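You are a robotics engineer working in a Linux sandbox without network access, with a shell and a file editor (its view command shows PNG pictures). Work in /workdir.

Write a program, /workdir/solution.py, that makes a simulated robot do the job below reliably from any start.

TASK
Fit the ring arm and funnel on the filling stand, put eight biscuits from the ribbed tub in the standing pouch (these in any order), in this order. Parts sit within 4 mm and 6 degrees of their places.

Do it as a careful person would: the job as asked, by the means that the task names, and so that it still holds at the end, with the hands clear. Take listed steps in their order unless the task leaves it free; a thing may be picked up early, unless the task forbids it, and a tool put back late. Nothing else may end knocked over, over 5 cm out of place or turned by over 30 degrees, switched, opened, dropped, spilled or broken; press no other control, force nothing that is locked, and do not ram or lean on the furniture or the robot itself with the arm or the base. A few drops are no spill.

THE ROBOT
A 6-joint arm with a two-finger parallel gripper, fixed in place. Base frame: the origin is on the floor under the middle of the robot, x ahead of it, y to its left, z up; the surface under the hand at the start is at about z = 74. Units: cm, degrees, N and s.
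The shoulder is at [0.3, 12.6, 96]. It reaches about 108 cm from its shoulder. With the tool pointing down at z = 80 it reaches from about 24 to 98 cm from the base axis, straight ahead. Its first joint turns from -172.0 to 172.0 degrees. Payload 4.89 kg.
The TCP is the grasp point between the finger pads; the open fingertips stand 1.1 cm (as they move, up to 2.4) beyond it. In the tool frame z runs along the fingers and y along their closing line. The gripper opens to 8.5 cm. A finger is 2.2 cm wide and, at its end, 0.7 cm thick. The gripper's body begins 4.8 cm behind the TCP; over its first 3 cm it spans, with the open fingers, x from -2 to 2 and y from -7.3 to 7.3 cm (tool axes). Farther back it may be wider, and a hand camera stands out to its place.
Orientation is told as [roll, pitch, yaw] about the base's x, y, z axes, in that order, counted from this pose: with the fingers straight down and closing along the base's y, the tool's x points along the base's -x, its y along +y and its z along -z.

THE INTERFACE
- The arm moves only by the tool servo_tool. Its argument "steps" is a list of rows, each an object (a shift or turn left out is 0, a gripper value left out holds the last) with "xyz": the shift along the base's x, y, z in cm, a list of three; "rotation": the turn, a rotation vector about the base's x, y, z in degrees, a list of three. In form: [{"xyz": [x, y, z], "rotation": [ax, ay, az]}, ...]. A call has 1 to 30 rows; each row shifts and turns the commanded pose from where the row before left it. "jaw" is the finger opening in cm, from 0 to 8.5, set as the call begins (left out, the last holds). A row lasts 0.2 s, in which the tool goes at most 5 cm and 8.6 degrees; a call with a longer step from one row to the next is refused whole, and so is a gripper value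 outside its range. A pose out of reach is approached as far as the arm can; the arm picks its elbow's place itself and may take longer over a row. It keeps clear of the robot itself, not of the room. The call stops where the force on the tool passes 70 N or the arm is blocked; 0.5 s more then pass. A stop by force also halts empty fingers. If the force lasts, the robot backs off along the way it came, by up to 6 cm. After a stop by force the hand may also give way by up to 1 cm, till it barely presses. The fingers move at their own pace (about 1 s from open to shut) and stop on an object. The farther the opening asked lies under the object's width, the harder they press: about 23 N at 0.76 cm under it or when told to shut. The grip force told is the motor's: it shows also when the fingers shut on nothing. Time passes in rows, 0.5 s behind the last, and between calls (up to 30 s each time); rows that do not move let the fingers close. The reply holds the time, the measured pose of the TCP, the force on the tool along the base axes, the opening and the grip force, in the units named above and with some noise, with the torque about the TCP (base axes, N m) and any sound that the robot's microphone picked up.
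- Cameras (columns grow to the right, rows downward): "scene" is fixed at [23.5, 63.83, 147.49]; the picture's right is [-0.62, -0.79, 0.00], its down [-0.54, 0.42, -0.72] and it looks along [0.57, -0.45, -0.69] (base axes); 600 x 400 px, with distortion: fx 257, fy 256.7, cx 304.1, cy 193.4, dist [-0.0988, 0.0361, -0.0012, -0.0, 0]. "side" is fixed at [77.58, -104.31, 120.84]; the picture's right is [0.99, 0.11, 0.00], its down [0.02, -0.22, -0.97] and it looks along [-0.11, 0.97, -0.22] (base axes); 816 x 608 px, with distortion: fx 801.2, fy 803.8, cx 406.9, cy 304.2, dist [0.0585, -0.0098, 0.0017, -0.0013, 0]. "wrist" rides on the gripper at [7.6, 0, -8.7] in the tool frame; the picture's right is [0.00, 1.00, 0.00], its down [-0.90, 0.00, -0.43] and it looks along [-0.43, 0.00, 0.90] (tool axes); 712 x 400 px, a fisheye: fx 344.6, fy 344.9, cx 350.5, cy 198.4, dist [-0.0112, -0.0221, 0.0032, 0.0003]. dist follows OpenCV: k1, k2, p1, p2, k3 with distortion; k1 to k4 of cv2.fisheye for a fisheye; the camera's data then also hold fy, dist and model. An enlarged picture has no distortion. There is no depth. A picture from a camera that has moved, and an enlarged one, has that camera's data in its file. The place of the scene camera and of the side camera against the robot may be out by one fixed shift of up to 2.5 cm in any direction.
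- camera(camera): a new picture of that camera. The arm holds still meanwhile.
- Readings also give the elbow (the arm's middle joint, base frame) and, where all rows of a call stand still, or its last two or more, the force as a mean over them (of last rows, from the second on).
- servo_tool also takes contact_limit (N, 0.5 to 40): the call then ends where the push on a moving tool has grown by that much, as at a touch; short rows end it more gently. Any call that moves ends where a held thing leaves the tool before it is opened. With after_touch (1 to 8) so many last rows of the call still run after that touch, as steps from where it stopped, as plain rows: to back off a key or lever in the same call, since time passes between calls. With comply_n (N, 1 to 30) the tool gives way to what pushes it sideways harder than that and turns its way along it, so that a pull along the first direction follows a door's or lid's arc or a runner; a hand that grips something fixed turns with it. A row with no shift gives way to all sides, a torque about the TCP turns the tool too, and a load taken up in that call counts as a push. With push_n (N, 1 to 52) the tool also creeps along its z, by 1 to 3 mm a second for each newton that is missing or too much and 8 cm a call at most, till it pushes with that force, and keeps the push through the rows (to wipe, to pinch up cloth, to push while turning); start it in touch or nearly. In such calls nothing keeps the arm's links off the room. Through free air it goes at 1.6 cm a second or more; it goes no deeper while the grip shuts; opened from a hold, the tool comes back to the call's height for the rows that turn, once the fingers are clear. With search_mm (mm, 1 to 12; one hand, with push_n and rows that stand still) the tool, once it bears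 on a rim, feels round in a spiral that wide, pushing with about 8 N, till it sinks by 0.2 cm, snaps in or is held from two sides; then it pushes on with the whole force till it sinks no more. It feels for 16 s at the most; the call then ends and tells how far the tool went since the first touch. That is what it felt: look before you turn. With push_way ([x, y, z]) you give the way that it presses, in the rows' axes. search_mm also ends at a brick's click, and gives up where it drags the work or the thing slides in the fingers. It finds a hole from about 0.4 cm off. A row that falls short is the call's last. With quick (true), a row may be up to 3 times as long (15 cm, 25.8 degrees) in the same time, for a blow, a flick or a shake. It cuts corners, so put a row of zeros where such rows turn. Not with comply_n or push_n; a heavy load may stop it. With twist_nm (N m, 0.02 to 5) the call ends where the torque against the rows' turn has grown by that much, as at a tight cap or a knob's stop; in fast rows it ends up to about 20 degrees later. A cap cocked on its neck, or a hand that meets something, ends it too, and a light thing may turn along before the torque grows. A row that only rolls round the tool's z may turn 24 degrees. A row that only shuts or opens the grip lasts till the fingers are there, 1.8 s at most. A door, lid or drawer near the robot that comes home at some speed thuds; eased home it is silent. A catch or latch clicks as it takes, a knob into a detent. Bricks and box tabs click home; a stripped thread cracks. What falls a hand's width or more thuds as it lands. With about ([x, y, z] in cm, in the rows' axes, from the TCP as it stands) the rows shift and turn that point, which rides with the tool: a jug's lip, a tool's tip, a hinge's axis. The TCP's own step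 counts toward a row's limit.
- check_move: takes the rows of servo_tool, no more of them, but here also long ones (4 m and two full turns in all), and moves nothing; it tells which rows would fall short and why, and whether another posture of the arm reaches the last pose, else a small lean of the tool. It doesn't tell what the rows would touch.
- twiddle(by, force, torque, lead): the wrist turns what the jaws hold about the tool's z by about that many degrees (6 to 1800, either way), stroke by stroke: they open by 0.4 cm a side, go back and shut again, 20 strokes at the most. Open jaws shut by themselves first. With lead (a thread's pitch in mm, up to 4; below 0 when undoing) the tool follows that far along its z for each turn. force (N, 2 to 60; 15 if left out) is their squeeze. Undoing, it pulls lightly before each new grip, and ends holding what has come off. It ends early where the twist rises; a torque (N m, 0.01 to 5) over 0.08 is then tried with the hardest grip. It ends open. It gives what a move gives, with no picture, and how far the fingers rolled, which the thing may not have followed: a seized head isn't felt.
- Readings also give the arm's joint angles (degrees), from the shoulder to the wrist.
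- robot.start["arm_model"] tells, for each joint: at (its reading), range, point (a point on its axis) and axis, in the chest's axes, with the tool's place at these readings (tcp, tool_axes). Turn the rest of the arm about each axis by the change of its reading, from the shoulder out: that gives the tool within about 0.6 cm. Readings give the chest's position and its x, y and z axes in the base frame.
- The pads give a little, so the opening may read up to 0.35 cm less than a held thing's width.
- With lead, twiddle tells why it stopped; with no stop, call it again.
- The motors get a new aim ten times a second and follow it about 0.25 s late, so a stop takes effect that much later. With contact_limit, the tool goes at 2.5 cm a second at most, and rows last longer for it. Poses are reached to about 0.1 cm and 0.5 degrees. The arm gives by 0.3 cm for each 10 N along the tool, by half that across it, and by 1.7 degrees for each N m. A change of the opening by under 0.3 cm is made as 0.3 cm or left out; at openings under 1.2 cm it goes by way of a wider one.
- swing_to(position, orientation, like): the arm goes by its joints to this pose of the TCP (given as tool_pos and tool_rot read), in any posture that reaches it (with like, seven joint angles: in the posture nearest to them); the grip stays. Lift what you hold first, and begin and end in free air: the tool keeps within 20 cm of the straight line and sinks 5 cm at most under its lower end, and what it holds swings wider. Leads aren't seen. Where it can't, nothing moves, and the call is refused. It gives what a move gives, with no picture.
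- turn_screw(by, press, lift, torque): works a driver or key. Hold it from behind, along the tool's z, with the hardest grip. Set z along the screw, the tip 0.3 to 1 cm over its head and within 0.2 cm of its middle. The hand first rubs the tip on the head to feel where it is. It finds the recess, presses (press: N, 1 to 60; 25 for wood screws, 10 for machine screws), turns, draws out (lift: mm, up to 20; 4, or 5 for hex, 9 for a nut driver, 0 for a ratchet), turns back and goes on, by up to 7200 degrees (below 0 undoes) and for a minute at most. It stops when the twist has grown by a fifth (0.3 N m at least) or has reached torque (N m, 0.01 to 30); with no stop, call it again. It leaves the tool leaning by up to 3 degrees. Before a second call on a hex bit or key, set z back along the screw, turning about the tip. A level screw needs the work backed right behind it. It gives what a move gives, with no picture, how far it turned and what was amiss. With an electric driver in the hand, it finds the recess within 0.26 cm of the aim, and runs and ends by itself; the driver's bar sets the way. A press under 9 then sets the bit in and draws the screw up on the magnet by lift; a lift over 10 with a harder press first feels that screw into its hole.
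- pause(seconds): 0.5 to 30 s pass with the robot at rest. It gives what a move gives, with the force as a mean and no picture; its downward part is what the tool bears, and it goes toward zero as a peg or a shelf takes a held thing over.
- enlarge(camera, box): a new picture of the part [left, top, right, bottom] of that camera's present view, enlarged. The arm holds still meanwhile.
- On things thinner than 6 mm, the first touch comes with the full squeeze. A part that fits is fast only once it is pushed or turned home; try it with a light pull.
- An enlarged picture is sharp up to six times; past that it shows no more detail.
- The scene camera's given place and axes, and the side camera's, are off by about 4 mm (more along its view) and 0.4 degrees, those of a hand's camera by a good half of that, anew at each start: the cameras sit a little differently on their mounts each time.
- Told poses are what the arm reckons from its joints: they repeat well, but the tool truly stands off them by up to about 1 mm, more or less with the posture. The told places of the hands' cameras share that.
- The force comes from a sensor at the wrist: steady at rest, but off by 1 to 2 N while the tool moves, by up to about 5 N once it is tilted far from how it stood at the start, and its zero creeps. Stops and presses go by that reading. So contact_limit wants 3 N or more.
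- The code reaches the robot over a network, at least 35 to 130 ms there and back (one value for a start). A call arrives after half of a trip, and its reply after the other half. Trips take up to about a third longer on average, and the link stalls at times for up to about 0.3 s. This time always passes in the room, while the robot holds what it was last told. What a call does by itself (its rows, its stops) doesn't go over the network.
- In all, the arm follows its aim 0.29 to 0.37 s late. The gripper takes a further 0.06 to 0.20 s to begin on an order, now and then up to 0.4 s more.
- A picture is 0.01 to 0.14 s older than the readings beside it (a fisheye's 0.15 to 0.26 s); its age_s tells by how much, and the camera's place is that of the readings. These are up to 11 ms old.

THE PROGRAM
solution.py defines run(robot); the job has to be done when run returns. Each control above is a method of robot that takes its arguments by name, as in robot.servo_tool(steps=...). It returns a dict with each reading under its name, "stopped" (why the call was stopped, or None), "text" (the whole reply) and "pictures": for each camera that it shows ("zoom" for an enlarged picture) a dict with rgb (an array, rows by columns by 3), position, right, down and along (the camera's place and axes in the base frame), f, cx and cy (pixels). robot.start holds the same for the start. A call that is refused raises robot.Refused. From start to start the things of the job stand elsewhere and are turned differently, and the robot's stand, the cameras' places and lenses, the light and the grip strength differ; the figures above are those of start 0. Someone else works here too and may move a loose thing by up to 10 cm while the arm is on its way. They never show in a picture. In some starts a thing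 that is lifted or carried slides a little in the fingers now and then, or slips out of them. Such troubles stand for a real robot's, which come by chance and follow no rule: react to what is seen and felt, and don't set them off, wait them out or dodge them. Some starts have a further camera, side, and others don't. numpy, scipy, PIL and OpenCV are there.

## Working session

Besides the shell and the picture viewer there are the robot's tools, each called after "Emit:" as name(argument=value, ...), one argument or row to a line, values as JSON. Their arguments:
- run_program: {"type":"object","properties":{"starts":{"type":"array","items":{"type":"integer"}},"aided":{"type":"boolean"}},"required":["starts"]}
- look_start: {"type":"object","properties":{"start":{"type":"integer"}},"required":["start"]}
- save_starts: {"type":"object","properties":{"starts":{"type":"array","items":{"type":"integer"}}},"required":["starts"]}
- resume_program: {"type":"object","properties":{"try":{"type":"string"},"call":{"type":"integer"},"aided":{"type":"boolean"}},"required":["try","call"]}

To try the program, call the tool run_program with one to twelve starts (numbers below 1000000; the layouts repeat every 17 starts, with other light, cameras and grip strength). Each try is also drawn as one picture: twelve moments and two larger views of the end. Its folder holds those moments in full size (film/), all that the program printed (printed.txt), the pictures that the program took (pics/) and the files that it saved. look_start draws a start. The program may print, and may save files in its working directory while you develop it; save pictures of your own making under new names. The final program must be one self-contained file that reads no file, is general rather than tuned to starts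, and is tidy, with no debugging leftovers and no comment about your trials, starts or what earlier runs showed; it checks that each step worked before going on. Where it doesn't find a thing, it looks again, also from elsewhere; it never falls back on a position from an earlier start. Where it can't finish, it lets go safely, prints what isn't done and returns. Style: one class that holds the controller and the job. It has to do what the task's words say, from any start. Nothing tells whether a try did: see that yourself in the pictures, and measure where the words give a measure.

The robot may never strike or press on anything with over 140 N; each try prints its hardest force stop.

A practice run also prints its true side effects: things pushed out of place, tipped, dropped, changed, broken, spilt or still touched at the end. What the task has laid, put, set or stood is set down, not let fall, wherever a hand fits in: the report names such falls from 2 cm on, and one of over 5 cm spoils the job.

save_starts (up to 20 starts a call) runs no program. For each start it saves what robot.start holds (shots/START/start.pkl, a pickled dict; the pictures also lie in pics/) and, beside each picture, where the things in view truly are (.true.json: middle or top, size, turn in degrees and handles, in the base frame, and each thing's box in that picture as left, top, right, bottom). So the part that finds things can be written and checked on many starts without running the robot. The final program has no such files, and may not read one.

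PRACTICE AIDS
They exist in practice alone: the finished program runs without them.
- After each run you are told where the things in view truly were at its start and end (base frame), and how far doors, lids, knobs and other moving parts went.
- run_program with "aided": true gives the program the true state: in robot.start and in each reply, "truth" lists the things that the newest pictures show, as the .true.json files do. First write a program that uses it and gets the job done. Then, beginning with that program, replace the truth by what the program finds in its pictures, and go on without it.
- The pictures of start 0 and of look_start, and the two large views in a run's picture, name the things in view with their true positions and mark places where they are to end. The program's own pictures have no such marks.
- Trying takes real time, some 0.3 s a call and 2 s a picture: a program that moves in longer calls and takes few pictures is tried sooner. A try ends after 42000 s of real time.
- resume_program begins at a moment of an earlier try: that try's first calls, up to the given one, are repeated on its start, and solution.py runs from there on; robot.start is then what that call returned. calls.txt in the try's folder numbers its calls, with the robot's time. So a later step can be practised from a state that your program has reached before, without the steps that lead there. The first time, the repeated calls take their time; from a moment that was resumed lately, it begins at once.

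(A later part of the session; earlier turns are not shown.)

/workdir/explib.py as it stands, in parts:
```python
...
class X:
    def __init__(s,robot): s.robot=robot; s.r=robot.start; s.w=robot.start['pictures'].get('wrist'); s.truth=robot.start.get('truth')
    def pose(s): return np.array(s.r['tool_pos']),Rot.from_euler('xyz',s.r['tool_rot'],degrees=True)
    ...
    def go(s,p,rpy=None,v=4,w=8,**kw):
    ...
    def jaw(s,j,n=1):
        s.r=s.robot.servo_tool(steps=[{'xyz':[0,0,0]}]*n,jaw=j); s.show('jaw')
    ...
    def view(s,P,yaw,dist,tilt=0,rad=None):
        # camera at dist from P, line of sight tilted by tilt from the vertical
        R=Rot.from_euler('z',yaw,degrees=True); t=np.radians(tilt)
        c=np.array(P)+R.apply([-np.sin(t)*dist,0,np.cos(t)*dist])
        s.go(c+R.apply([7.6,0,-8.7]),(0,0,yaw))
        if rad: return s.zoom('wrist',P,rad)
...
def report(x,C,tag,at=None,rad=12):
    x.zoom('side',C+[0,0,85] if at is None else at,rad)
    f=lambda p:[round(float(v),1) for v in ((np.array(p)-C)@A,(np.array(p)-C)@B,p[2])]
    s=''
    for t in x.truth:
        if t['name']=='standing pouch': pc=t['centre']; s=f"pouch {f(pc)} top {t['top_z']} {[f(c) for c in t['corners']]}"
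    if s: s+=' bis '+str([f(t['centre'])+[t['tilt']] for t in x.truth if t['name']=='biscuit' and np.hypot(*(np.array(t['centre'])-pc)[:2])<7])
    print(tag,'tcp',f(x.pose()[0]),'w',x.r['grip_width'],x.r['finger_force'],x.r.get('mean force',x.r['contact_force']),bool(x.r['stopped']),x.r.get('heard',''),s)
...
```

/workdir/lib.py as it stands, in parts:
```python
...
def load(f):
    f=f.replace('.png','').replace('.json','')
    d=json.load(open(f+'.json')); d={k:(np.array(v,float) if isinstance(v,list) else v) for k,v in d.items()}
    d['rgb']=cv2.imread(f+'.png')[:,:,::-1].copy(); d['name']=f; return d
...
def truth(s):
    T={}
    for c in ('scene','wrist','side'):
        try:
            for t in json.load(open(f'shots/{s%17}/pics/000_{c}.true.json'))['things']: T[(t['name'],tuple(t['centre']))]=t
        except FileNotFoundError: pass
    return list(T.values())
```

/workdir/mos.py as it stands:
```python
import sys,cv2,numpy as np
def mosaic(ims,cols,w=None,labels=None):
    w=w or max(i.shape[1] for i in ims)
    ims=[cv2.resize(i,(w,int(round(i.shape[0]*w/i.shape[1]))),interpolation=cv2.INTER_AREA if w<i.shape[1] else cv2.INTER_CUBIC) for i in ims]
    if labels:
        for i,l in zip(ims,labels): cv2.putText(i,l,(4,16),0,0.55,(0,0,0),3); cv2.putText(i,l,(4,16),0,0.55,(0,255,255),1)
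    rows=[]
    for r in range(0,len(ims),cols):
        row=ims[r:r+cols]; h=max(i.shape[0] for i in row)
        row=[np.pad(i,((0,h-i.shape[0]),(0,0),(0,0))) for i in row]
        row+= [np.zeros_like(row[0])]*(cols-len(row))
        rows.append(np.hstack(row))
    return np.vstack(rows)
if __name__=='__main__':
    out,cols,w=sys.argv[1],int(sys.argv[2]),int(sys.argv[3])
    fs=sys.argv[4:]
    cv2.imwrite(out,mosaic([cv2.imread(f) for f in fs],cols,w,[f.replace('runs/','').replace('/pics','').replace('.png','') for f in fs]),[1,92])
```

View /workdir/start0/pics/000_side.png

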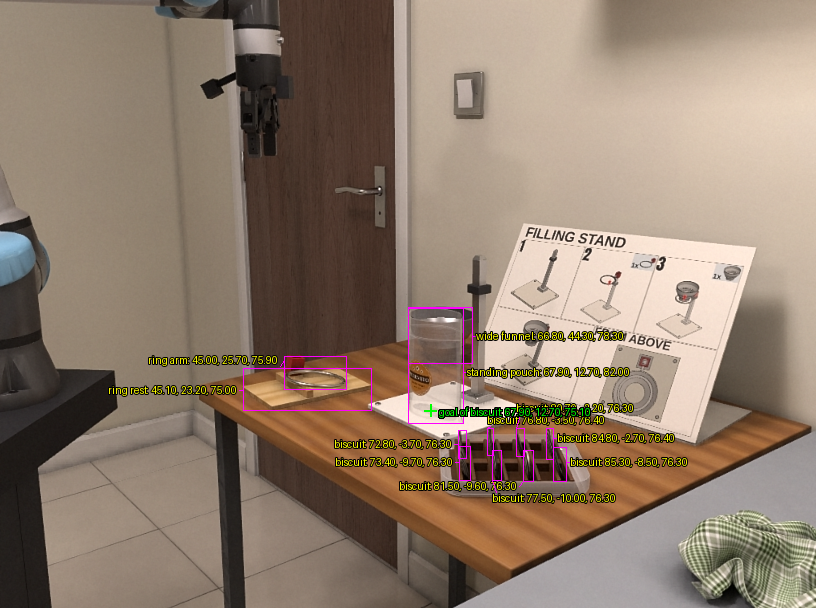

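View /workdir/start0/pics/000_scene.png

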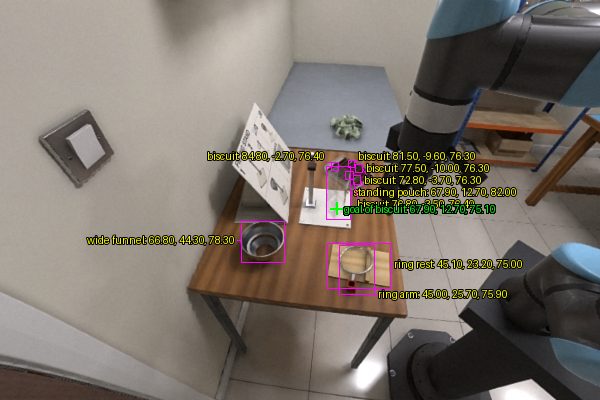

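```bash
cd /workdir; ls runs/004_start4 runs/004_start4/film runs/005_start4; cat runs/004_start4/calls.txt | head -80; for i in 005 006 007 008; do echo == $i; cat runs/${i}_start4/printed.txt | cut -c1-260 | tail -12; done
```

```text
runs/004_start4:
calls.txt
film
film.png
pics
printed.txt
solution.py

runs/004_start4/film:
00_0s.png
01_12s.png
02_22s.png
03_28s.png
04_39s.png
05_53s.png
06_65s.png
07_77s.png
08_88s.png
09_94s.png
10_106s.png
11_118s.png

runs/005_start4:
calls.txt
film
film.png
pics
printed.txt
solution.py
1 2.5 s servo_tool
2 4.7 s servo_tool
3 5.8 s pause
4 5.9 s enlarge
5 8.8 s servo_tool
6 10.3 s servo_tool
7 10.4 s enlarge
8 11.9 s servo_tool
9 13.1 s servo_tool
10 14.2 s pause
11 14.2 s enlarge
12 14.4 s camera
13 17.3 s servo_tool
14 20.2 s servo_tool
15 21.1 s servo_tool
16 22.2 s pause
17 22.3 s enlarge
18 22.4 s camera
19 22.5 s enlarge
20 26.6 s servo_tool
21 27.7 s pause
22 27.8 s enlarge
23 29.1 s servo_tool
24 30.4 s servo_tool
25 30.5 s enlarge
26 33.6 s servo_tool
27 35.3 s servo_tool
28 37.7 s servo_tool
29 39.2 s servo_tool
30 40.9 s servo_tool
31 42.8 s servo_tool
32 43.9 s pause
33 44.0 s enlarge
34 44.1 s camera
35 46.4 s servo_tool
36 47.5 s pause
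37 47.6 s enlarge
38 47.6 s camera
39 49.6 s servo_tool
40 52.6 s servo_tool
41 53.7 s pause
42 53.8 s enlarge
43 55.1 s servo_tool
44 56.4 s servo_tool
45 56.5 s enlarge
46 56.6 s camera
47 58.7 s servo_tool
48 60.4 s servo_tool
49 63.1 s servo_tool
50 63.2 s enlarge
51 64.7 s servo_tool
52 66.2 s servo_tool
53 68.1 s servo_tool
54 68.2 s camera
55 70.3 s servo_tool
56 71.4 s servo_tool
57 73.9 s servo_tool
58 74.0 s enlarge
59 75.1 s servo_tool
60 76.6 s servo_tool
61 76.7 s enlarge
62 78.8 s servo_tool
63 80.5 s servo_tool
64 83.2 s servo_tool
65 83.3 s enlarge
66 84.8 s servo_tool
67 86.3 s servo_tool
68 88.2 s servo_tool
69 88.3 s camera
70 90.4 s servo_tool
71 91.7 s servo_tool
72 94.2 s servo_tool
73 94.4 s enlarge
74 95.7 s servo_tool
75 97.0 s servo_tool
76 97.1 s enlarge
77 98.8 s servo_tool
78 100.7 s servo_tool
79 103.3 s servo_tool
80 103.4 s enlarge
== 005
go 71.3 [69.59, 8.18, 106.03] [-0.2, 0.3, -32.3] F [-0.1, -0.1, -0.4] [0.02, -0.02, 0.02] w 0.56 29.7 None []
go 72.4 [69.47, 8.01, 102.01] [0.3, 0.0, -31.8] F [0.1, -0.6, 0.2] [0.1, 0.03, 0.02] w 0.56 30.1 None []
go 76.4 [69.44, 7.97, 97.69] [-0.1, -0.4, -31.8] F [0.2, -0.1, 0.0] [0.04, 0.02, 0.01] w 0.56 29.6 stopped in row 17: the force on the tool changed by as much as was asked; the commanded pose now lies on the row's line, as far along as the tool got []
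  T [([68.0, 5.7, 95.2], 127.0, 2), ([69.5, 8.0, 94.9], -35.0, 95)]
jaw 77.6 [69.42, 7.98, 97.85] [-0.1, -0.4, -31.8] F [-0.8, -1.2, 1.2] [0.06, 0.01, 0.01] w 1.56 0.2 None [('heard', 'thud')]
go 78.9 [69.48, 8.1, 107.95] [0.0, 0.2, -32.2] F [0.2, 0.0, -0.3] [0.02, 0.05, -0.02] w 1.6 0.1 None []
  T [([68.0, 5.7, 95.2], 127.0, 2), ([68.3, 3.2, 75.2], 104.0, 175)]
== 006
jaw 120.4 [68.02, 5.6, 93.61] [0.2, 0.3, -45.2] F [-0.7, -0.2, 0.7] [0.03, -0.05, 0.01] w 1.39 0.0 None [('heard', 'thud')]
go 140.3 [68.0, 5.61, 93.55] [0.1, -0.2, -45.4] F [-0.7, -1.3, 1.0] [0.12, -0.06, 0.01] w 0.53 29.4 stopped in row 16: the force on the tool changed by as much as was asked; the commanded pose now lies on the row's line, as far along as the tool got []
jaw 141.4 [67.99, 5.61, 93.59] [-0.1, 0.0, -45.4] F [-0.9, -0.7, 0.7] [0.08, -0.06, 0.01] w 1.33 0.1 None [('heard', 'thud')]
go 160.8 [67.99, 5.57, 93.5] [0.2, -0.1, -44.8] F [-0.5, -1.5, 0.1] [0.15, 0.01, 0.04] w 0.53 29.4 stopped in row 17: the force on the tool changed by as much as was asked; the commanded pose now lies on the row's line, as far along as the tool got []
jaw 161.9 [67.97, 5.55, 93.54] [0.0, 0.1, -44.8] F [-1.4, -1.4, 0.7] [0.12, -0.07, 0.03] w 1.28 0.2 None [('heard', 'thud')]
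go 181.2 [67.99, 5.6, 93.51] [0.3, 0.3, -44.7] F [-1.4, -1.8, 1.2] [0.14, -0.07, 0.01] w 0.48 28.8 stopped in row 17: the force on the tool changed by as much as was asked; the commanded pose now lies on the row's line, as far along as the tool got []
jaw 182.5 [67.99, 5.58, 93.56] [0.2, 0.1, -44.8] F [-0.8, -1.1, 2.3] [0.18, -0.08, 0.02] w 1.39 0.0 None [('heard', 'thud')]
go 201.9 [67.97, 5.58, 93.52] [0.1, -0.2, -44.7] F [-0.9, -1.5, 0.9] [0.12, -0.05, 0.0] w 0.56 30.1 stopped in row 16: the force on the tool changed by as much as was asked; the commanded pose now lies on the row's line, as far along as the tool got []
jaw 203.1 [67.97, 5.57, 93.56] [-0.1, 0.1, -44.7] F [-0.5, -1.0, 1.1] [0.12, -0.04, 0.01] w 1.33 0.1 None [('heard', 'thud')]
go 223.2 [67.95, 5.56, 93.5] [0.1, -0.3, -45.0] F [0.0, -0.7, 0.7] [0.1, 0.01, 0.0] w 0.48 28.9 stopped in row 17: the force on the tool changed by as much as was asked; the commanded pose now lies on the row's line, as far along as the tool got []
jaw 224.3 [67.94, 5.55, 93.53] [0.2, -0.3, -45.0] F [0.0, -0.4, 1.1] [0.08, 0.01, 0.02] w 1.39 0.3 None [('heard', 'thud')]
  T [([69.8, 3.7, 75.1], 3), ([67.9, 5.6, 82.0], None), ([65.8, 7.4, 75.2], 171), ([67.6, 7.2, 75.5], 173), ([70.1, 3.7, 75.8], 168), ([68.0, 4.3, 76.1], 174), ([66.1, 5.9, 76.5], 166), ([68.3, 6.9, 76.6], 21), ([70.7, 3.5, 78.5], 75)]
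== 007
go 76.7 [67.96, 5.59, 93.56] [0.4, 0.2, -45.0] F [-0.5, -1.2, 0.6] [0.17, -0.05, 0.03] w 0.56 29.6 stopped in row 16: the force on the tool changed by as much as was asked; the commanded pose now lies on the row's line, as far along as the tool got []
  T [([68.0, 5.7, 95.2], 1), ([68.0, 5.7, 90.8], 95)]
jaw 78.5 [67.96, 5.59, 93.6] [0.2, 0.4, -44.9] F [-0.8, -1.1, 1.0] [0.16, -0.08, 0.02] w 1.36 0.2 None [('heard', 'thud')]
  T [([69.8, 3.9, 75.1], 3), ([67.9, 5.6, 82.0], None)]
== 008
back tcp [0.1, 0.03, 91.74] w 0.0 25.2 [0.1, -0.5, 0.1] pouch [-0.03, -0.06, 82.0] False
probe +b tcp [-0.13, 4.57, 91.71] w 0.0 25.3 [0.4, -0.4, -0.1] pouch [-0.1, 0.58, 82.1] False
back tcp [0.0, 0.13, 91.69] w 0.0 26.1 [0.5, -0.6, -0.2] pouch [-0.03, 0.51, 82.0] False
open6 tcp [0.0, -0.06, 89.19] w 6.0 0.0 [0.4, -0.3, 0.4] pouch [-0.03, 0.51, 82.1] False
open7 tcp [0.0, -0.06, 89.19] w 7.0 0.1 [0.6, -0.2, 0.3] pouch [-0.03, 0.51, 82.1] False
open8 tcp [0.0, -0.06, 89.19] w 8.01 0.2 [0.6, -0.2, 0.5] pouch [0.04, 0.44, 82.1] False
open8.5 tcp [0.0, -0.06, 89.19] w 8.48 0.1 [0.6, -0.4, 0.3] pouch [0.04, 0.3, 82.1] False
lift tcp [0.08, 0.05, 91.18] w 8.52 0.1 [0.1, -0.3, -0.7] pouch [0.11, 0.08, 82.4] False
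[0.09, -0.48, -0.59]
[0.34, -0.32, 0.2]
shut tcp [-0.05, -0.02, 89.21] w 0.65 0.0 [0.2, -0.3, 0.1] pouch [-0.1, 0.01, 82.1] False
deep tcp [-0.08, 0.01, 83.06] w 0.65 0.1 [0.2, -0.5, 0.1] pouch [0.04, -0.27, 81.2] True
```

```bash
cd /workdir; python3 mos.py v/allscene.jpg 4 480 $(for i in $(seq 0 15); do echo shots/$i/pics/000_scene.png; done); python3 - <<'E'
import pickle,numpy as np
from lib import *
A=np.array([.7071,.7071,0]);B=np.array([-.7071,.7071,0])
for s in range(17):
    T=truth(s); C=[t for t in T if t['name']=='standing pouch'][0]['centre']; C=np.array(C)
    o=f"{s} C {C[:2]} "
    for t in T:
        if t['name'] not in('standing pouch','biscuit'):
            d=np.array(t['centre'])-C; o+=f"| {t['name']} a{d@A:.0f} b{d@B:.0f} y{t.get('yaw')} "
    print(o)
st=pickle.load(open('shots/4/start.pkl','rb')); print(st['arm_model'])
E
```

```text
0 C [67.9 12.7] | ring arm a-7 b25 y36.0 | wide funnel a22 b23 y-45.0 | ring rest a-9 b24 y-50.0 
1 C [75.  19.8] | ring arm a-13 b21 y-164.0 | wide funnel a11 b22 y83.0 
2 C [64.3 16.3] | ring arm a-4 b29 y-129.0 | wide funnel a18 b20 y98.0 | ring rest a-3 b24 y-39.0 
3 C [71.4  9.2] | ring arm a-12 b24 y14.0 | wide funnel a18 b20 y-157.0 
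4 C [67.9  5.7] | ring arm a-7 b22 y146.0 | wide funnel a20 b20 y128.0 
5 C [64.3 16.3] | ring arm a-6 b26 y37.0 | wide funnel a21 b19 y-168.0 | ribbed tub a-10 b-22 y-50.0 | ring rest a-9 b20 y-45.0 
6 C [60.8 12.7] | ring arm a-3 b17 y153.0 | wide funnel a15 b23 y-45.0 | light switch rocker a41 b39 yNone | ring rest a-6 b19 y-23.0 
7 C [60.8 12.7] | ring arm a-14 b19 y-11.0 | wide funnel a15 b18 y-59.0 | ring rest a-9 b20 y-60.0 
8 C [78.5 16.3] | ring arm a-8 b19 y-63.0 | wide funnel a12 b21 y153.0 
9 C [67.9 19.8] | ring arm a-12 b16 y77.0 | wide funnel a18 b19 y-106.0 
10 C [71.4 16.3] | ring arm a-9 b25 y-53.0 | wide funnel a18 b20 y146.0 
11 C [71.4 23.3] | ring arm a-7 b22 y-13.0 | wide funnel a15 b24 y-144.0 
12 C [71.4 16.3] | ring arm a-10 b23 y94.0 | wide funnel a18 b25 y155.0 
13 C [71.4 16.3] | ring arm a-12 b19 y-27.0 | wide funnel a21 b21 y56.0 | ring rest a-10 b18 y-38.0 
14 C [67.9 19.8] | ring arm a-7 b24 y51.0 | wide funnel a12 b18 y-141.0 
15 C [60.8 19.8] | ring arm a-13 b30 y-101.0 | wide funnel a17 b19 y-55.0 
16 C [64.3 16.3] | ring arm a-9 b23 y-47.0 | wide funnel a16 b23 y-21.0 
{'at': [-34.64, -4.6, 0.0, 90.23, 85.66, 89.97, -34.64], 'range': [[-170.0, 170.0], [-95.0, 112.0], [0.0, 0.0], [2.0, 164.0], [-66.0, 273.0], [-170.0, 170.0], [-175.0, 175.0]], 'point': [[6.0, 0.0, 0.0], [13.84, 11.35, 0.0], [13.84, 11.35, 0.0], [3.6, 2.51, 42.36], [35.75, -19.71, 45.35], [42.97, -9.26, 45.35], [51.21, -14.94, 35.35]], 'axis': [[0.0, 0.0, 1.0], [0.5684, 0.8228, 0.0], [0.0, 0.0, 0.0], [0.5684, 0.8228, 0.0], [-0.5684, -0.8228, 0.0], [-0.8228, 0.5684, -0.0004], [0.0006, 0.0002, -1.0]], 'slides': [False, False, False, False, False, False, False], 'tcp': [51.22, -14.94, 21.15], 'tool_axes': [[-1.0, 0.0, -0.0006], [0.0, 1.0, 0.0002], [0.0006, 0.0002, -1.0]]}
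```

View /workdir/v/allscene.jpg

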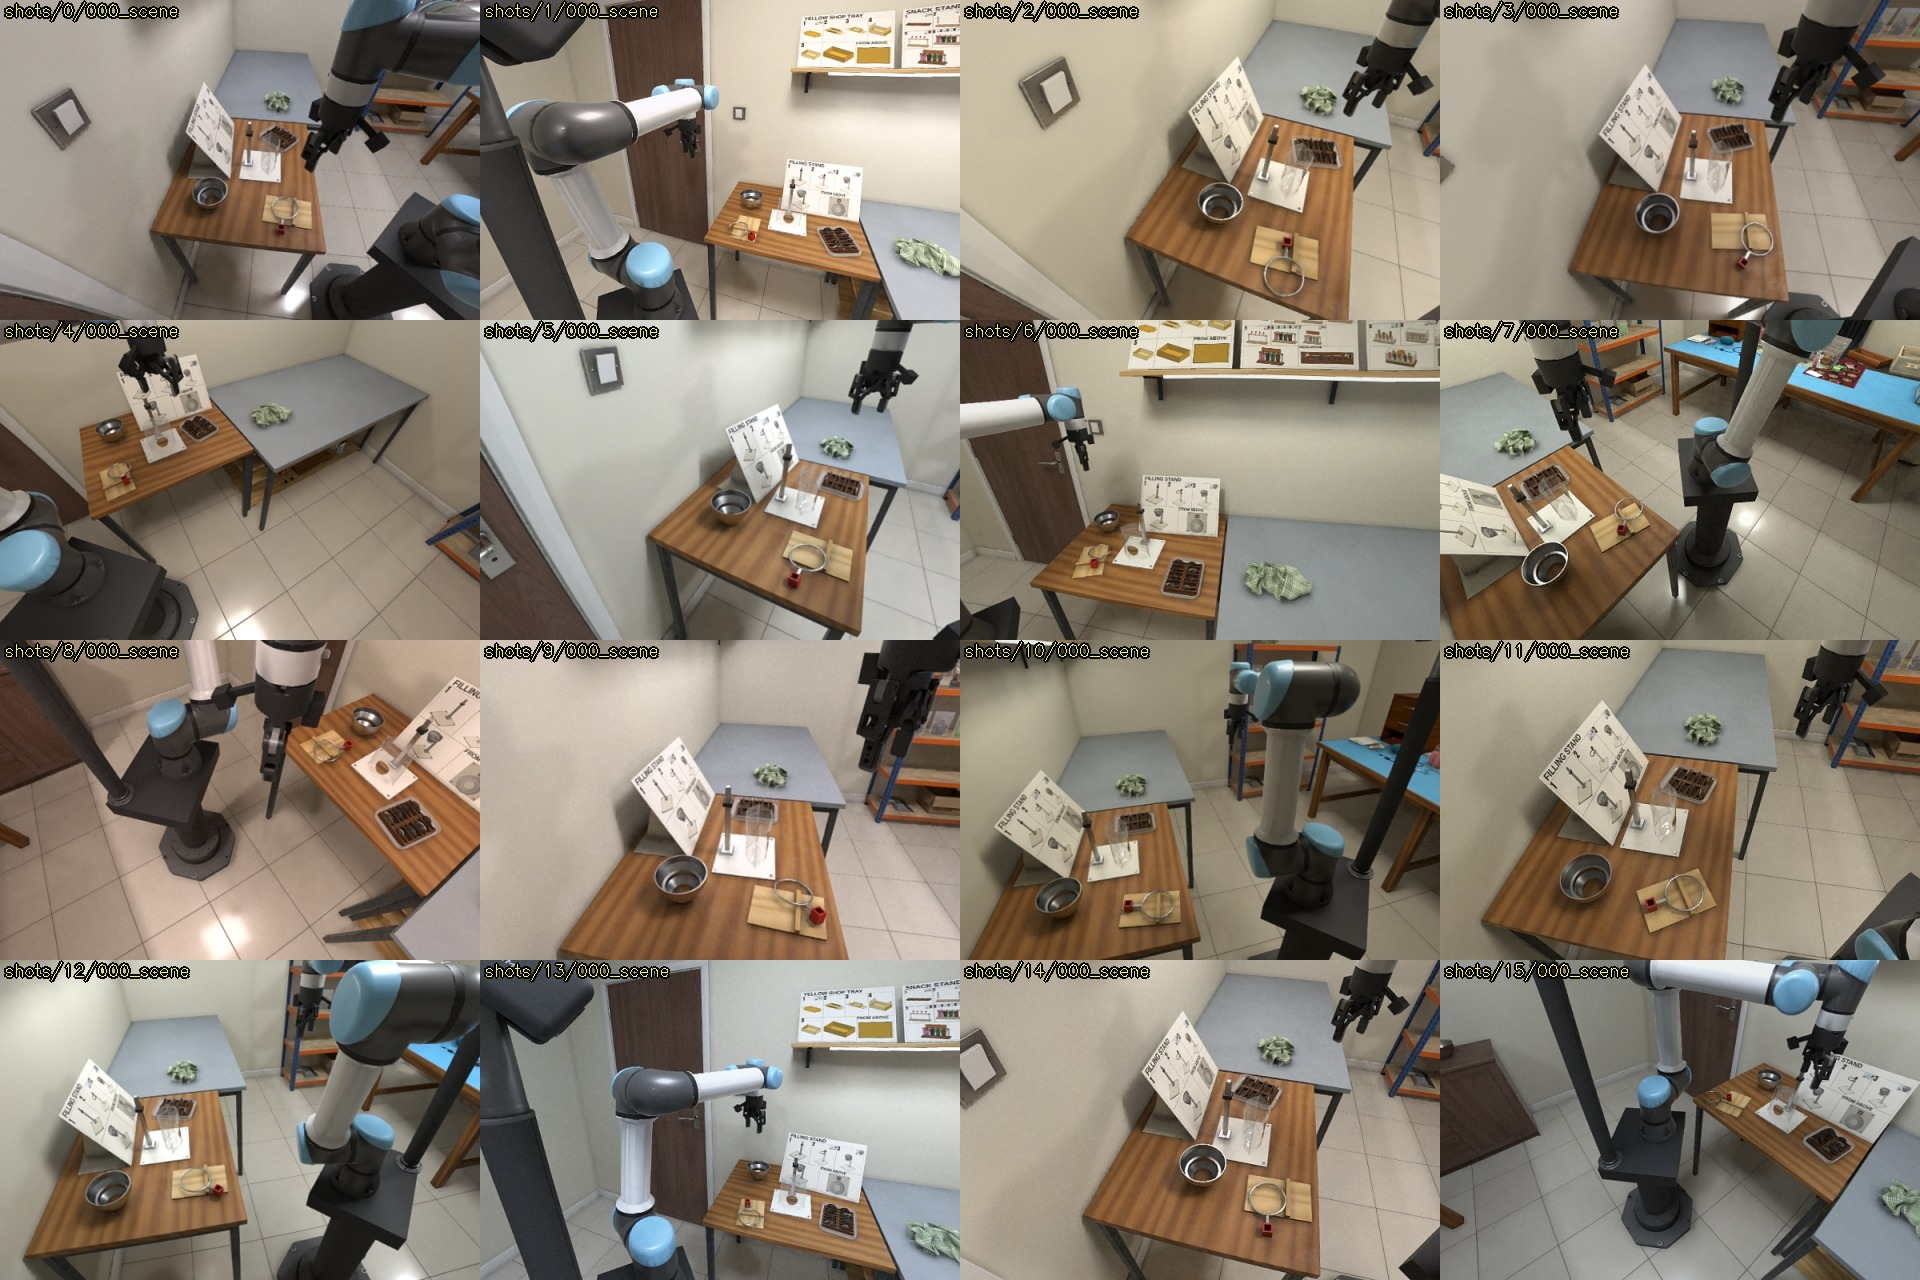

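```bash
cd /workdir; cat runs/004_start4/solution.py | tail -32; cat >> explib.py <<'E'
def RT(yaw,tilt): return Rot.from_euler('z',yaw,degrees=True)*Rot.from_euler('y',tilt,degrees=True)
def U(deg): return np.array([np.cos(np.radians(deg)),np.sin(np.radians(deg)),0])
E
cat explib.py > solution.py; cat >> solution.py <<'E'
def run(robot):
    x=X(robot); x.cams={'side':robot.camera(camera='side')['pictures']['side']}
    C=np.array([67.88,5.66,0]); x.show=lambda t='':None
    at=[C]
    tr=lambda tag,**k:report(x,C,tag,at=at[0]+Z*86,rad=14)
    x.go(C+Z*108+B*20,(0,0,-45),jaw=8.5)
    x.go(C+Z*90+B*14,RT(-45,-40)); tr('pre'); robot.camera(camera='wrist')
    x.go(C+Z*85+B*6.3,v=1.5); tr('at'); robot.camera(camera='wrist')
    x.jaw(0); tr('shut'); robot.camera(camera='wrist')
    x.go(C+Z*85.4+B*6.3,v=.5); tr('lift')
    x.go(C+Z*85.4+B*16,v=1); tr('out')
    x.go(C+Z*87+B*18,v=1); at[0]=C+B*12; tr('up'); robot.camera(camera='wrist')
    S=C+A*14+B*17; at[0]=S
    x.go(S+Z*87+U(205)*6.3,RT(25,-40),v=1.5,w=5); tr('there')
    x.go(S+Z*84.2+U(205)*6.3,v=.7); tr('down')
    x.jaw(8.5); tr('open')
    x.go(S+Z*90+U(205)*14,v=1.5); tr('back'); robot.camera(camera='wrist')
    x.go(S+Z*104+U(205)*5,RT(25,0)); 
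    x.view(S+Z*89.5,115,22,0,10); robot.camera(camera='wrist'); tr('top'); print(x.r['text'])
E
```

```text
        print('  T',[(t['centre'],t.get('yaw'),t.get('tilt')) for t in x.truth if t['name'] in names])
    def wait():
        x.r=robot.pause(seconds=0.5); x.show('pause')
    top=np.array([44.097,11.217,78.85]); R=Rot.from_euler('xyz',[.87,6.8,56],degrees=True)
    up=R.apply([0,0,1]); G=R*Rot.from_euler('z',180,degrees=True)
    x.go([48,0,105],(0,0,-70),jaw=4.5)
    x.go(top+up*6,G); wait(); x.zoom('wrist',top+R.apply([4,0,0]),9)
    x.go(top+up*0.3,G,v=1,contact_limit=8)
    x.jaw(0); x.zoom('side',top+[3,4,0],8)
    x.go(top+[0,0,6],G,v=1.5); x.go(top+[0,0,12],(0,0,-124)); wait()
    x.zoom('side',top+[3,4,10],8); tr('ring arm'); robot.camera(camera='wrist')
    x.go([55,11,106],(0,0,-40)); x.go([74.4,12.22,106],(0,0,45)); x.go([74.4,12.22,103.5],(0,0,45)); wait()
    x.zoom('side',[71,9,99],8); tr('ring arm'); robot.camera(camera='wrist'); x.zoom('wrist',[74.4,12.2,101],4)
    x.go([74.4,12.22,97],(0,0,45),v=.4,contact_limit=8); print(x.r['text']); wait()
    x.zoom('side',[71,9,97],8); tr('ring arm')
    x.jaw(4.5); x.go([74.4,12.22,108],(0,0,45)); x.zoom('side',[71,9,97],8); tr('ring arm')
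    # funnel
    F=np.array([68.0,34.4,82.6]); d=np.array([-.7071,-.7071,0])*6.3
    x.go(F+d+[0,0,22],(0,0,-45),jaw=3); x.go(F+d+[0,0,5],(0,0,-45)); x.go(F+d+[0,0,.8],(0,0,-45),v=1,contact_limit=8)
    x.jaw(0); x.go(F+d+[0,0,5],(0,0,-45),v=1); x.go(F+d+[0,0,27],(0,0,-45)); wait(); x.zoom('side',F+[0,0,22],9); tr('wide funnel'); robot.camera(camera='wrist')
    C=np.array([67.87,5.67,0])
    x.go(C+d+[0,0,109.6],(0,0,-45)); wait(); x.zoom('side',C+[0,0,102],9); tr('wide funnel'); robot.camera(camera='wrist')
    x.go(C+d+[0,0,104],(0,0,-45),v=1); x.go(C+d+[0,0,98],(0,0,-45),v=.4,contact_limit=5); wait()
    x.zoom('side',C+[0,0,96],9); tr('wide funnel','ring arm')
    x.jaw(2.5); x.go(C+d+[0,0,110],(0,0,-45)); x.zoom('side',C+[0,0,96],9); tr('wide funnel','ring arm'); robot.camera(camera='wrist')
    for b in ([85.2,-11.9],[88.0,-8.9],[83.9,-1.6]):
        x.go([*b,104],(0,0,-32),jaw=2.2); x.go([*b,84],(0,0,-32)); x.go([*b,79.1],(0,0,-32),v=1,contact_limit=6)
        x.zoom('side',[*b,80],12)
        x.jaw(0); x.go([*b,85],(0,0,-32),v=1.5); x.go([*b,106],(0,0,-32)); robot.camera(camera='wrist')
        x.go(C+[0,0,107],(0,0,-32)); x.go(C+[0,0,101],(0,0,-32)); x.go(C+[0,0,96.5],(0,0,-32),v=1,contact_limit=4); x.zoom('side',C+[0,0,96],9)
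        x.jaw(1.6); print(x.r['text']); x.go(C+[0,0,108],(0,0,-32)); x.zoom('side',C+[0,0,80],9); tr('biscuit')
    x.view(C+[0,0,76],-32,38,0,6)
```

Emit:
resume_program(
  try="004_start4",
  call=46,
  aided=true,
)

```text
start 4: the program ran to its end; ended at 85 s after 32 calls; force stops 0; side effects: fill pouch was pushed out of place; picture: runs/012_start4/film.png
truly, at the start (base frame, cm): ring arm middle [47.7, 16.5, 76.0], turned 146.0 degrees; wide funnel middle [68.0, 34.4, 78.3], turned 128.0 degrees; biscuit middle [88.0, -8.9, 76.3], turned -31.0 degrees; standing pouch middle [67.9, 5.7, 82.0]; biscuit middle [90.2, -5.5, 76.3], turned -31.0 degrees; biscuit middle [82.5, -5.5, 76.4], turned -31.0 degrees; biscuit middle [83.9, -1.6, 76.3], turned -42.0 degrees; biscuit middle [85.2, -11.9, 76.3], turned -42.0 degrees; biscuit middle [80.2, -8.7, 76.3], turned -31.0 degrees; biscuit middle [86.8, 1.3, 76.4], turned -31.0 degrees; biscuit middle [91.7, -1.8, 76.3], turned -42.0 degrees
truly, at the end (base frame, cm): ring arm middle [69.7, 7.5, 95.2], turned -45.0 degrees; wide funnel middle [68.0, 5.6, 95.2], turned 128.0 degrees; biscuit middle [88.0, -8.9, 76.3], turned -31.0 degrees; standing pouch middle [66.1, 27.9, 81.3]; biscuit middle [90.2, -5.5, 76.3], turned -31.0 degrees; biscuit middle [82.5, -5.5, 76.4], turned -31.0 degrees; biscuit middle [83.9, -1.6, 76.3], turned -42.0 degrees; biscuit middle [85.2, -11.9, 76.3], turned -42.0 degrees; biscuit middle [80.2, -8.7, 76.3], turned -31.0 degrees; biscuit middle [86.8, 1.3, 76.4], turned -31.0 degrees; biscuit middle [91.7, -1.8, 76.3], turned -42.0 degrees; light switch rocker middle [69.6, 62.5, 124.3], turned to 7.0 degrees (shut -7.0, open 7.0); ring rest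 middle [44.3, 16.9, 75.0], turned -42.0 degrees; leaflet middle [98.3, 16.4, 87.3], turned -46.0 degrees
truly, parts that move: light switch rocker turns from -7 (shut) to 7 (open) degrees: 7 at the start, 7 to 7 on the way, 7 at the end
pre tcp [-0.0, 14.0, 89.9] w 8.52 0.0 [1.2, -1.3, 0.2] False  pouch [0.0, 0.0, 82.0] top 90.3 [[-3.9, 0.0, 90.3], [-0.0, -6.0, 74.8], [3.9, 0.0, 90.3], [-0.0, 6.0, 74.8]] bis []
at tcp [-0.0, 6.2, 85.1] w 8.52 0.0 [0.6, -1.4, 0.3] False  pouch [0.0, 0.0, 82.0] top 90.3 [[-3.9, 0.0, 90.3], [-0.0, -6.0, 74.8], [3.9, 0.0, 90.3], [-0.0, 6.0, 74.8]] bis []
shut tcp [-0.0, 6.3, 85.1] w 0.15 31.7 [0.64, -1.35, 0.17] False  pouch [-0.2, -0.5, 82.2] top 90.6 [[-2.0, -5.1, 82.1], [-0.0, -7.1, 90.3], [1.2, 5.4, 90.1], [0.0, 6.2, 83.2]] bis []
lift tcp [-0.0, 6.3, 85.4] w 0.15 31.7 [0.9, -1.1, 0.2] False  pouch [-0.2, -0.5, 82.5] top 90.9 [[-2.0, -5.1, 82.4], [-0.0, -7.1, 90.6], [1.2, 5.4, 90.4], [0.0, 6.2, 83.5]] bis []
out tcp [0.0, 16.0, 85.4] w 0.15 32.1 [1.2, -1.4, 0.1] False  pouch [-0.2, 9.3, 82.5] top 90.9 [[-2.0, 4.6, 82.4], [0.0, 2.6, 90.6], [1.2, 15.1, 90.4], [0.0, 16.0, 83.5]] bis []
up tcp [0.0, 18.0, 87.0] w 0.15 32.1 [1.3, -1.2, 0.0] False  pouch [-0.2, 11.3, 84.2] top 92.5 [[-2.0, 6.6, 84.0], [-0.0, 4.6, 92.3], [1.2, 17.1, 92.1], [0.0, 18.0, 85.2]] bis []
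there tcp [8.1, 19.2, 87.0] w 0.15 31.7 [0.8, -2.1, 0.7] False  pouch [14.4, 16.9, 84.1] top 92.4 [[8.2, 18.3, 76.8], [18.5, 13.8, 83.9], [21.0, 15.5, 92.0], [9.2, 20.2, 91.9]] bis []
down tcp [8.1, 19.2, 84.2] w 0.15 32.0 [0.5, -1.6, 0.9] False  pouch [14.3, 17.0, 81.3] top 89.7 [[8.1, 18.8, 79.6], [18.4, 13.7, 81.2], [20.5, 15.4, 89.5], [9.2, 20.5, 89.0]] bis []
open tcp [8.1, 19.1, 84.2] w 8.52 0.1 [0.73, -1.47, 1.07] False  pouch [14.5, 17.0, 81.3] top 89.8 [[8.5, 18.0, 74.0], [18.5, 13.8, 81.3], [20.8, 15.9, 89.5], [9.4, 20.6, 89.2]] bis []
back tcp [0.8, 21.8, 90.0] w 8.52 0.0 [0.7, -1.3, 0.6] False  pouch [14.5, 17.0, 81.3] top 89.8 [[8.5, 18.0, 74.0], [18.6, 13.7, 81.3], [20.8, 15.9, 89.5], [9.4, 20.6, 89.2]] bis []
top tcp [16.6, 24.2, 102.8] w 8.52 0.0 [0.4, -0.6, -0.3] False  pouch [14.5, 17.0, 81.3] top 89.8 [[8.5, 18.0, 74.0], [18.6, 13.7, 81.3], [20.8, 15.9, 89.5], [9.4, 20.6, 89.2]] bis []
clock: 85.1
tool_pos: [62.53, 34.53, 102.79]
tool_rot: [0.1, -0.3, 115.1]
contact_force: [0.4, -0.6, -0.3]
wrist_torque: [0.1, 0.06, 0.0]
grip_width: 8.52
finger_force: 0.0
joint angles: [19.6, 22.9, 0.0, 79.1, 101.9, 89.7, -95.5]
elbow: [21.4, 6.2, 135.12]
joints allow a turn about the tool's z of: [270.0, -80.0]
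chest position: [0.01, -0.01, 96.0]
chest axes: [[1.0, 0.0, 0.0], [0.0, 1.0, 0.0], [0.0, 0.0, 1.0]]
```

```bash
cd /workdir; ls runs/012_start4/pics; python3 mos.py v/m.jpg 5 390 runs/012_start4/pics/*zoom.png runs/012_start4/pics/*wrist.png
```

```text
056_wrist.json
056_wrist.png
057_side.json
057_side.png
061_zoom.json
061_zoom.png
062_wrist.json
062_wrist.png
064_zoom.json
064_zoom.png
065_wrist.json
065_wrist.png
068_zoom.json
068_zoom.png
069_wrist.json
069_wrist.png
071_zoom.json
071_zoom.png
073_zoom.json
073_zoom.png
076_zoom.json
076_zoom.png
077_wrist.json
077_wrist.png
079_zoom.json
079_zoom.png
082_zoom.json
082_zoom.png
084_zoom.json
084_zoom.png
086_zoom.json
086_zoom.png
087_wrist.json
087_wrist.png
091_zoom.json
091_zoom.png
092_wrist.json
092_wrist.png
093_zoom.json
093_zoom.png
```

View /workdir/v/m.jpg

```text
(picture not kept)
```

```bash
cd /workdir; cat explib.py > solution.py; cat >> solution.py <<'E'
def run(robot):
    x=X(robot); x.cams={'side':robot.camera(camera='side')['pictures']['side']}
    C=np.array([67.88,5.66,0]); x.show=lambda t='':None
    at=[C]
    tr=lambda tag,**k:report(x,C,tag,at=at[0]+Z*84,rad=12)
    x.go(C+Z*108+B*20,(0,0,-45),jaw=8.5)
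    x.go(C+Z*86+B*14,RT(-45,-50))
    x.go(C+Z*81+B*5.0,v=1.5); tr('at')
    for j in (5.6,5.0,4.4):
        x.jaw(j); x.go(C+Z*81.4+B*5.0,v=.5); tr('j%.1f lift'%j); robot.camera(camera='wrist')
        x.go(C+Z*81+B*5.0,v=.5)
    x.go(C+Z*81.4+B*5.0,v=.5)
    x.go(C+Z*81.4+B*15,v=1); tr('out')
    x.go(C+Z*84+B*17,v=1); at[0]=C+B*12; tr('up')
    S=C+A*14+B*17; at[0]=S
    x.go(S+Z*84+U(205)*5,RT(25,-50),v=1.5,w=5); tr('there'); print(x.r['text'])
    x.go(S+Z*80.2+U(205)*5,v=.7); tr('down')
    x.jaw(8.5); tr('open')
    x.go(S+Z*88+U(205)*14,v=1.5); tr('back'); robot.camera(camera='wrist')
    x.go(S+Z*104+U(205)*5,RT(25,0)); 
    x.view(S+Z*89.5,115,22,5,10)
E
```

```text
(no output)
```

Emit:
resume_program(
  try="004_start4",
  call=46,
  aided=true,
)

```text
start 4: the program ran to its end; ended at 99 s after 37 calls; force stops 0; side effects: none; picture: runs/013_start4/film.png
truly, at the start (base frame, cm): ring arm middle [47.7, 16.5, 76.0], turned 146.0 degrees; wide funnel middle [68.0, 34.4, 78.3], turned 128.0 degrees; biscuit middle [88.0, -8.9, 76.3], turned -31.0 degrees; standing pouch middle [67.9, 5.7, 82.0]; biscuit middle [90.2, -5.5, 76.3], turned -31.0 degrees; biscuit middle [82.5, -5.5, 76.4], turned -31.0 degrees; biscuit middle [83.9, -1.6, 76.3], turned -42.0 degrees; biscuit middle [85.2, -11.9, 76.3], turned -42.0 degrees; biscuit middle [80.2, -8.7, 76.3], turned -31.0 degrees; biscuit middle [86.8, 1.3, 76.4], turned -31.0 degrees; biscuit middle [91.7, -1.8, 76.3], turned -42.0 degrees
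truly, at the end (base frame, cm): ring arm middle [69.7, 7.5, 95.2], turned -45.0 degrees; wide funnel middle [68.0, 5.6, 95.2], turned 128.0 degrees; biscuit middle [88.0, -8.9, 76.3], turned -31.0 degrees; standing pouch middle [68.5, 5.1, 82.0]; biscuit middle [90.2, -5.5, 76.3], turned -31.0 degrees; biscuit middle [82.5, -5.5, 76.4], turned -31.0 degrees; biscuit middle [83.9, -1.6, 76.3], turned -42.0 degrees; biscuit middle [85.2, -11.9, 76.3], turned -42.0 degrees; biscuit middle [80.2, -8.7, 76.3], turned -31.0 degrees; biscuit middle [86.8, 1.3, 76.4], turned -31.0 degrees; biscuit middle [91.7, -1.8, 76.3], turned -42.0 degrees; light switch rocker middle [69.6, 62.5, 124.3], turned to 7.0 degrees (shut -7.0, open 7.0); ring rest middle [44.3, 16.9, 75.0], turned -42.0 degrees; leaflet middle [98.3, 16.4, 87.3], turned -46.0 degrees
truly, parts that move: light switch rocker turns from -7 (shut) to 7 (open) degrees: 7 at the start, 7 to 7 on the way, 7 at the end
at tcp [0.0, 5.0, 81.0] w 8.52 0.1 [1.2, -1.4, 0.5] False  pouch [0.0, 0.0, 82.0] top 90.3 [[-3.9, 0.0, 90.3], [-0.0, -6.0, 74.8], [3.9, 0.0, 90.3], [-0.0, 6.0, 74.8]] bis []
j5.6 lift tcp [-0.0, 5.0, 81.4] w 5.64 0.0 [1.9, -1.4, 0.2] False  pouch [0.0, 0.0, 82.0] top 90.3 [[-3.9, 0.0, 90.3], [-0.0, -6.0, 74.8], [3.9, 0.0, 90.3], [-0.0, 6.0, 74.8]] bis []
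j5.0 lift tcp [0.0, 5.0, 81.4] w 5.03 0.1 [1.5, -1.5, 0.2] False  pouch [0.0, -0.1, 82.1] top 90.4 [[-3.8, -0.1, 88.9], [0.0, -6.1, 74.8], [3.7, -0.1, 89.0], [-0.0, 5.9, 74.8]] bis []
j4.4 lift tcp [0.1, 5.0, 81.4] w 4.11 0.0 [1.2, -1.4, 0.1] False  pouch [0.1, -0.5, 82.1] top 90.5 [[-3.2, -0.4, 77.8], [-0.0, -6.4, 74.8], [3.4, -1.7, 87.6], [0.1, 5.6, 83.3]] bis []
out tcp [0.0, 15.0, 81.4] w 4.44 0.1 [1.7, -2.0, 0.0] False  pouch [0.0, -0.8, 82.0] top 90.3 [[-3.9, -0.8, 90.3], [-0.0, -6.8, 74.8], [3.9, -0.9, 90.3], [0.0, 5.1, 74.8]] bis []
up tcp [-0.0, 17.0, 84.0] w 4.44 0.0 [1.3, -2.2, 0.8] False  pouch [0.0, -0.8, 82.0] top 90.3 [[-3.9, -0.8, 90.3], [-0.0, -6.8, 74.8], [3.9, -0.9, 90.3], [0.0, 5.1, 74.8]] bis []
there tcp [9.3, 18.7, 84.0] w 4.44 0.1 [0.7, -1.8, 1.2] False  pouch [0.0, -0.8, 82.0] top 90.3 [[-3.9, -0.8, 90.3], [-0.0, -6.8, 74.8], [3.9, -0.9, 90.3], [0.0, 5.1, 74.8]] bis []
clock: 86.4
tool_pos: [61.22, 25.49, 84.02]
tool_rot: [0.1, -49.9, 24.7]
contact_force: [0.7, -1.8, 1.2]
wrist_torque: [0.14, 0.21, 0.16]
grip_width: 4.44
finger_force: 0.1
joint angles: [6.2, 36.0, 0.0, 131.5, 215.8, 75.9, -12.1]
elbow: [30.8, 3.4, 130.4]
joints allow a turn about the tool's z of: [180.0, -160.0]
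chest position: [0.01, -0.01, 96.0]
chest axes: [[1.0, 0.0, 0.0], [0.0, 1.0, 0.0], [0.0, 0.0, 1.0]]
down tcp [9.3, 18.8, 80.2] w 4.44 0.0 [1.0, -1.3, 1.8] False  pouch [0.0, -0.8, 82.0] top 90.3 [[-3.9, -0.8, 90.3], [-0.0, -6.8, 74.8], [3.9, -0.9, 90.3], [0.0, 5.1, 74.8]] bis []
open tcp [9.3, 18.8, 80.2] w 8.52 0.1 [1.15, -1.09, 1.9] False  pouch [0.0, -0.8, 82.0] top 90.3 [[-3.9, -0.8, 90.3], [-0.0, -6.8, 74.8], [3.9, -0.9, 90.3], [0.0, 5.1, 74.8]] bis []
back tcp [0.8, 21.8, 88.0] w 8.52 0.0 [1.7, -1.4, 1.2] False  pouch [0.0, -0.8, 82.0] top 90.3 [[-3.9, -0.8, 90.3], [-0.0, -6.8, 74.8], [3.9, -0.9, 90.3], [0.0, 5.1, 74.8]] bis []
```

```bash
cd /workdir; python3 mos.py v/m.jpg 5 390 runs/013_start4/pics/*zoom.png runs/013_start4/pics/*wrist.png
```

```text
(no output)
```

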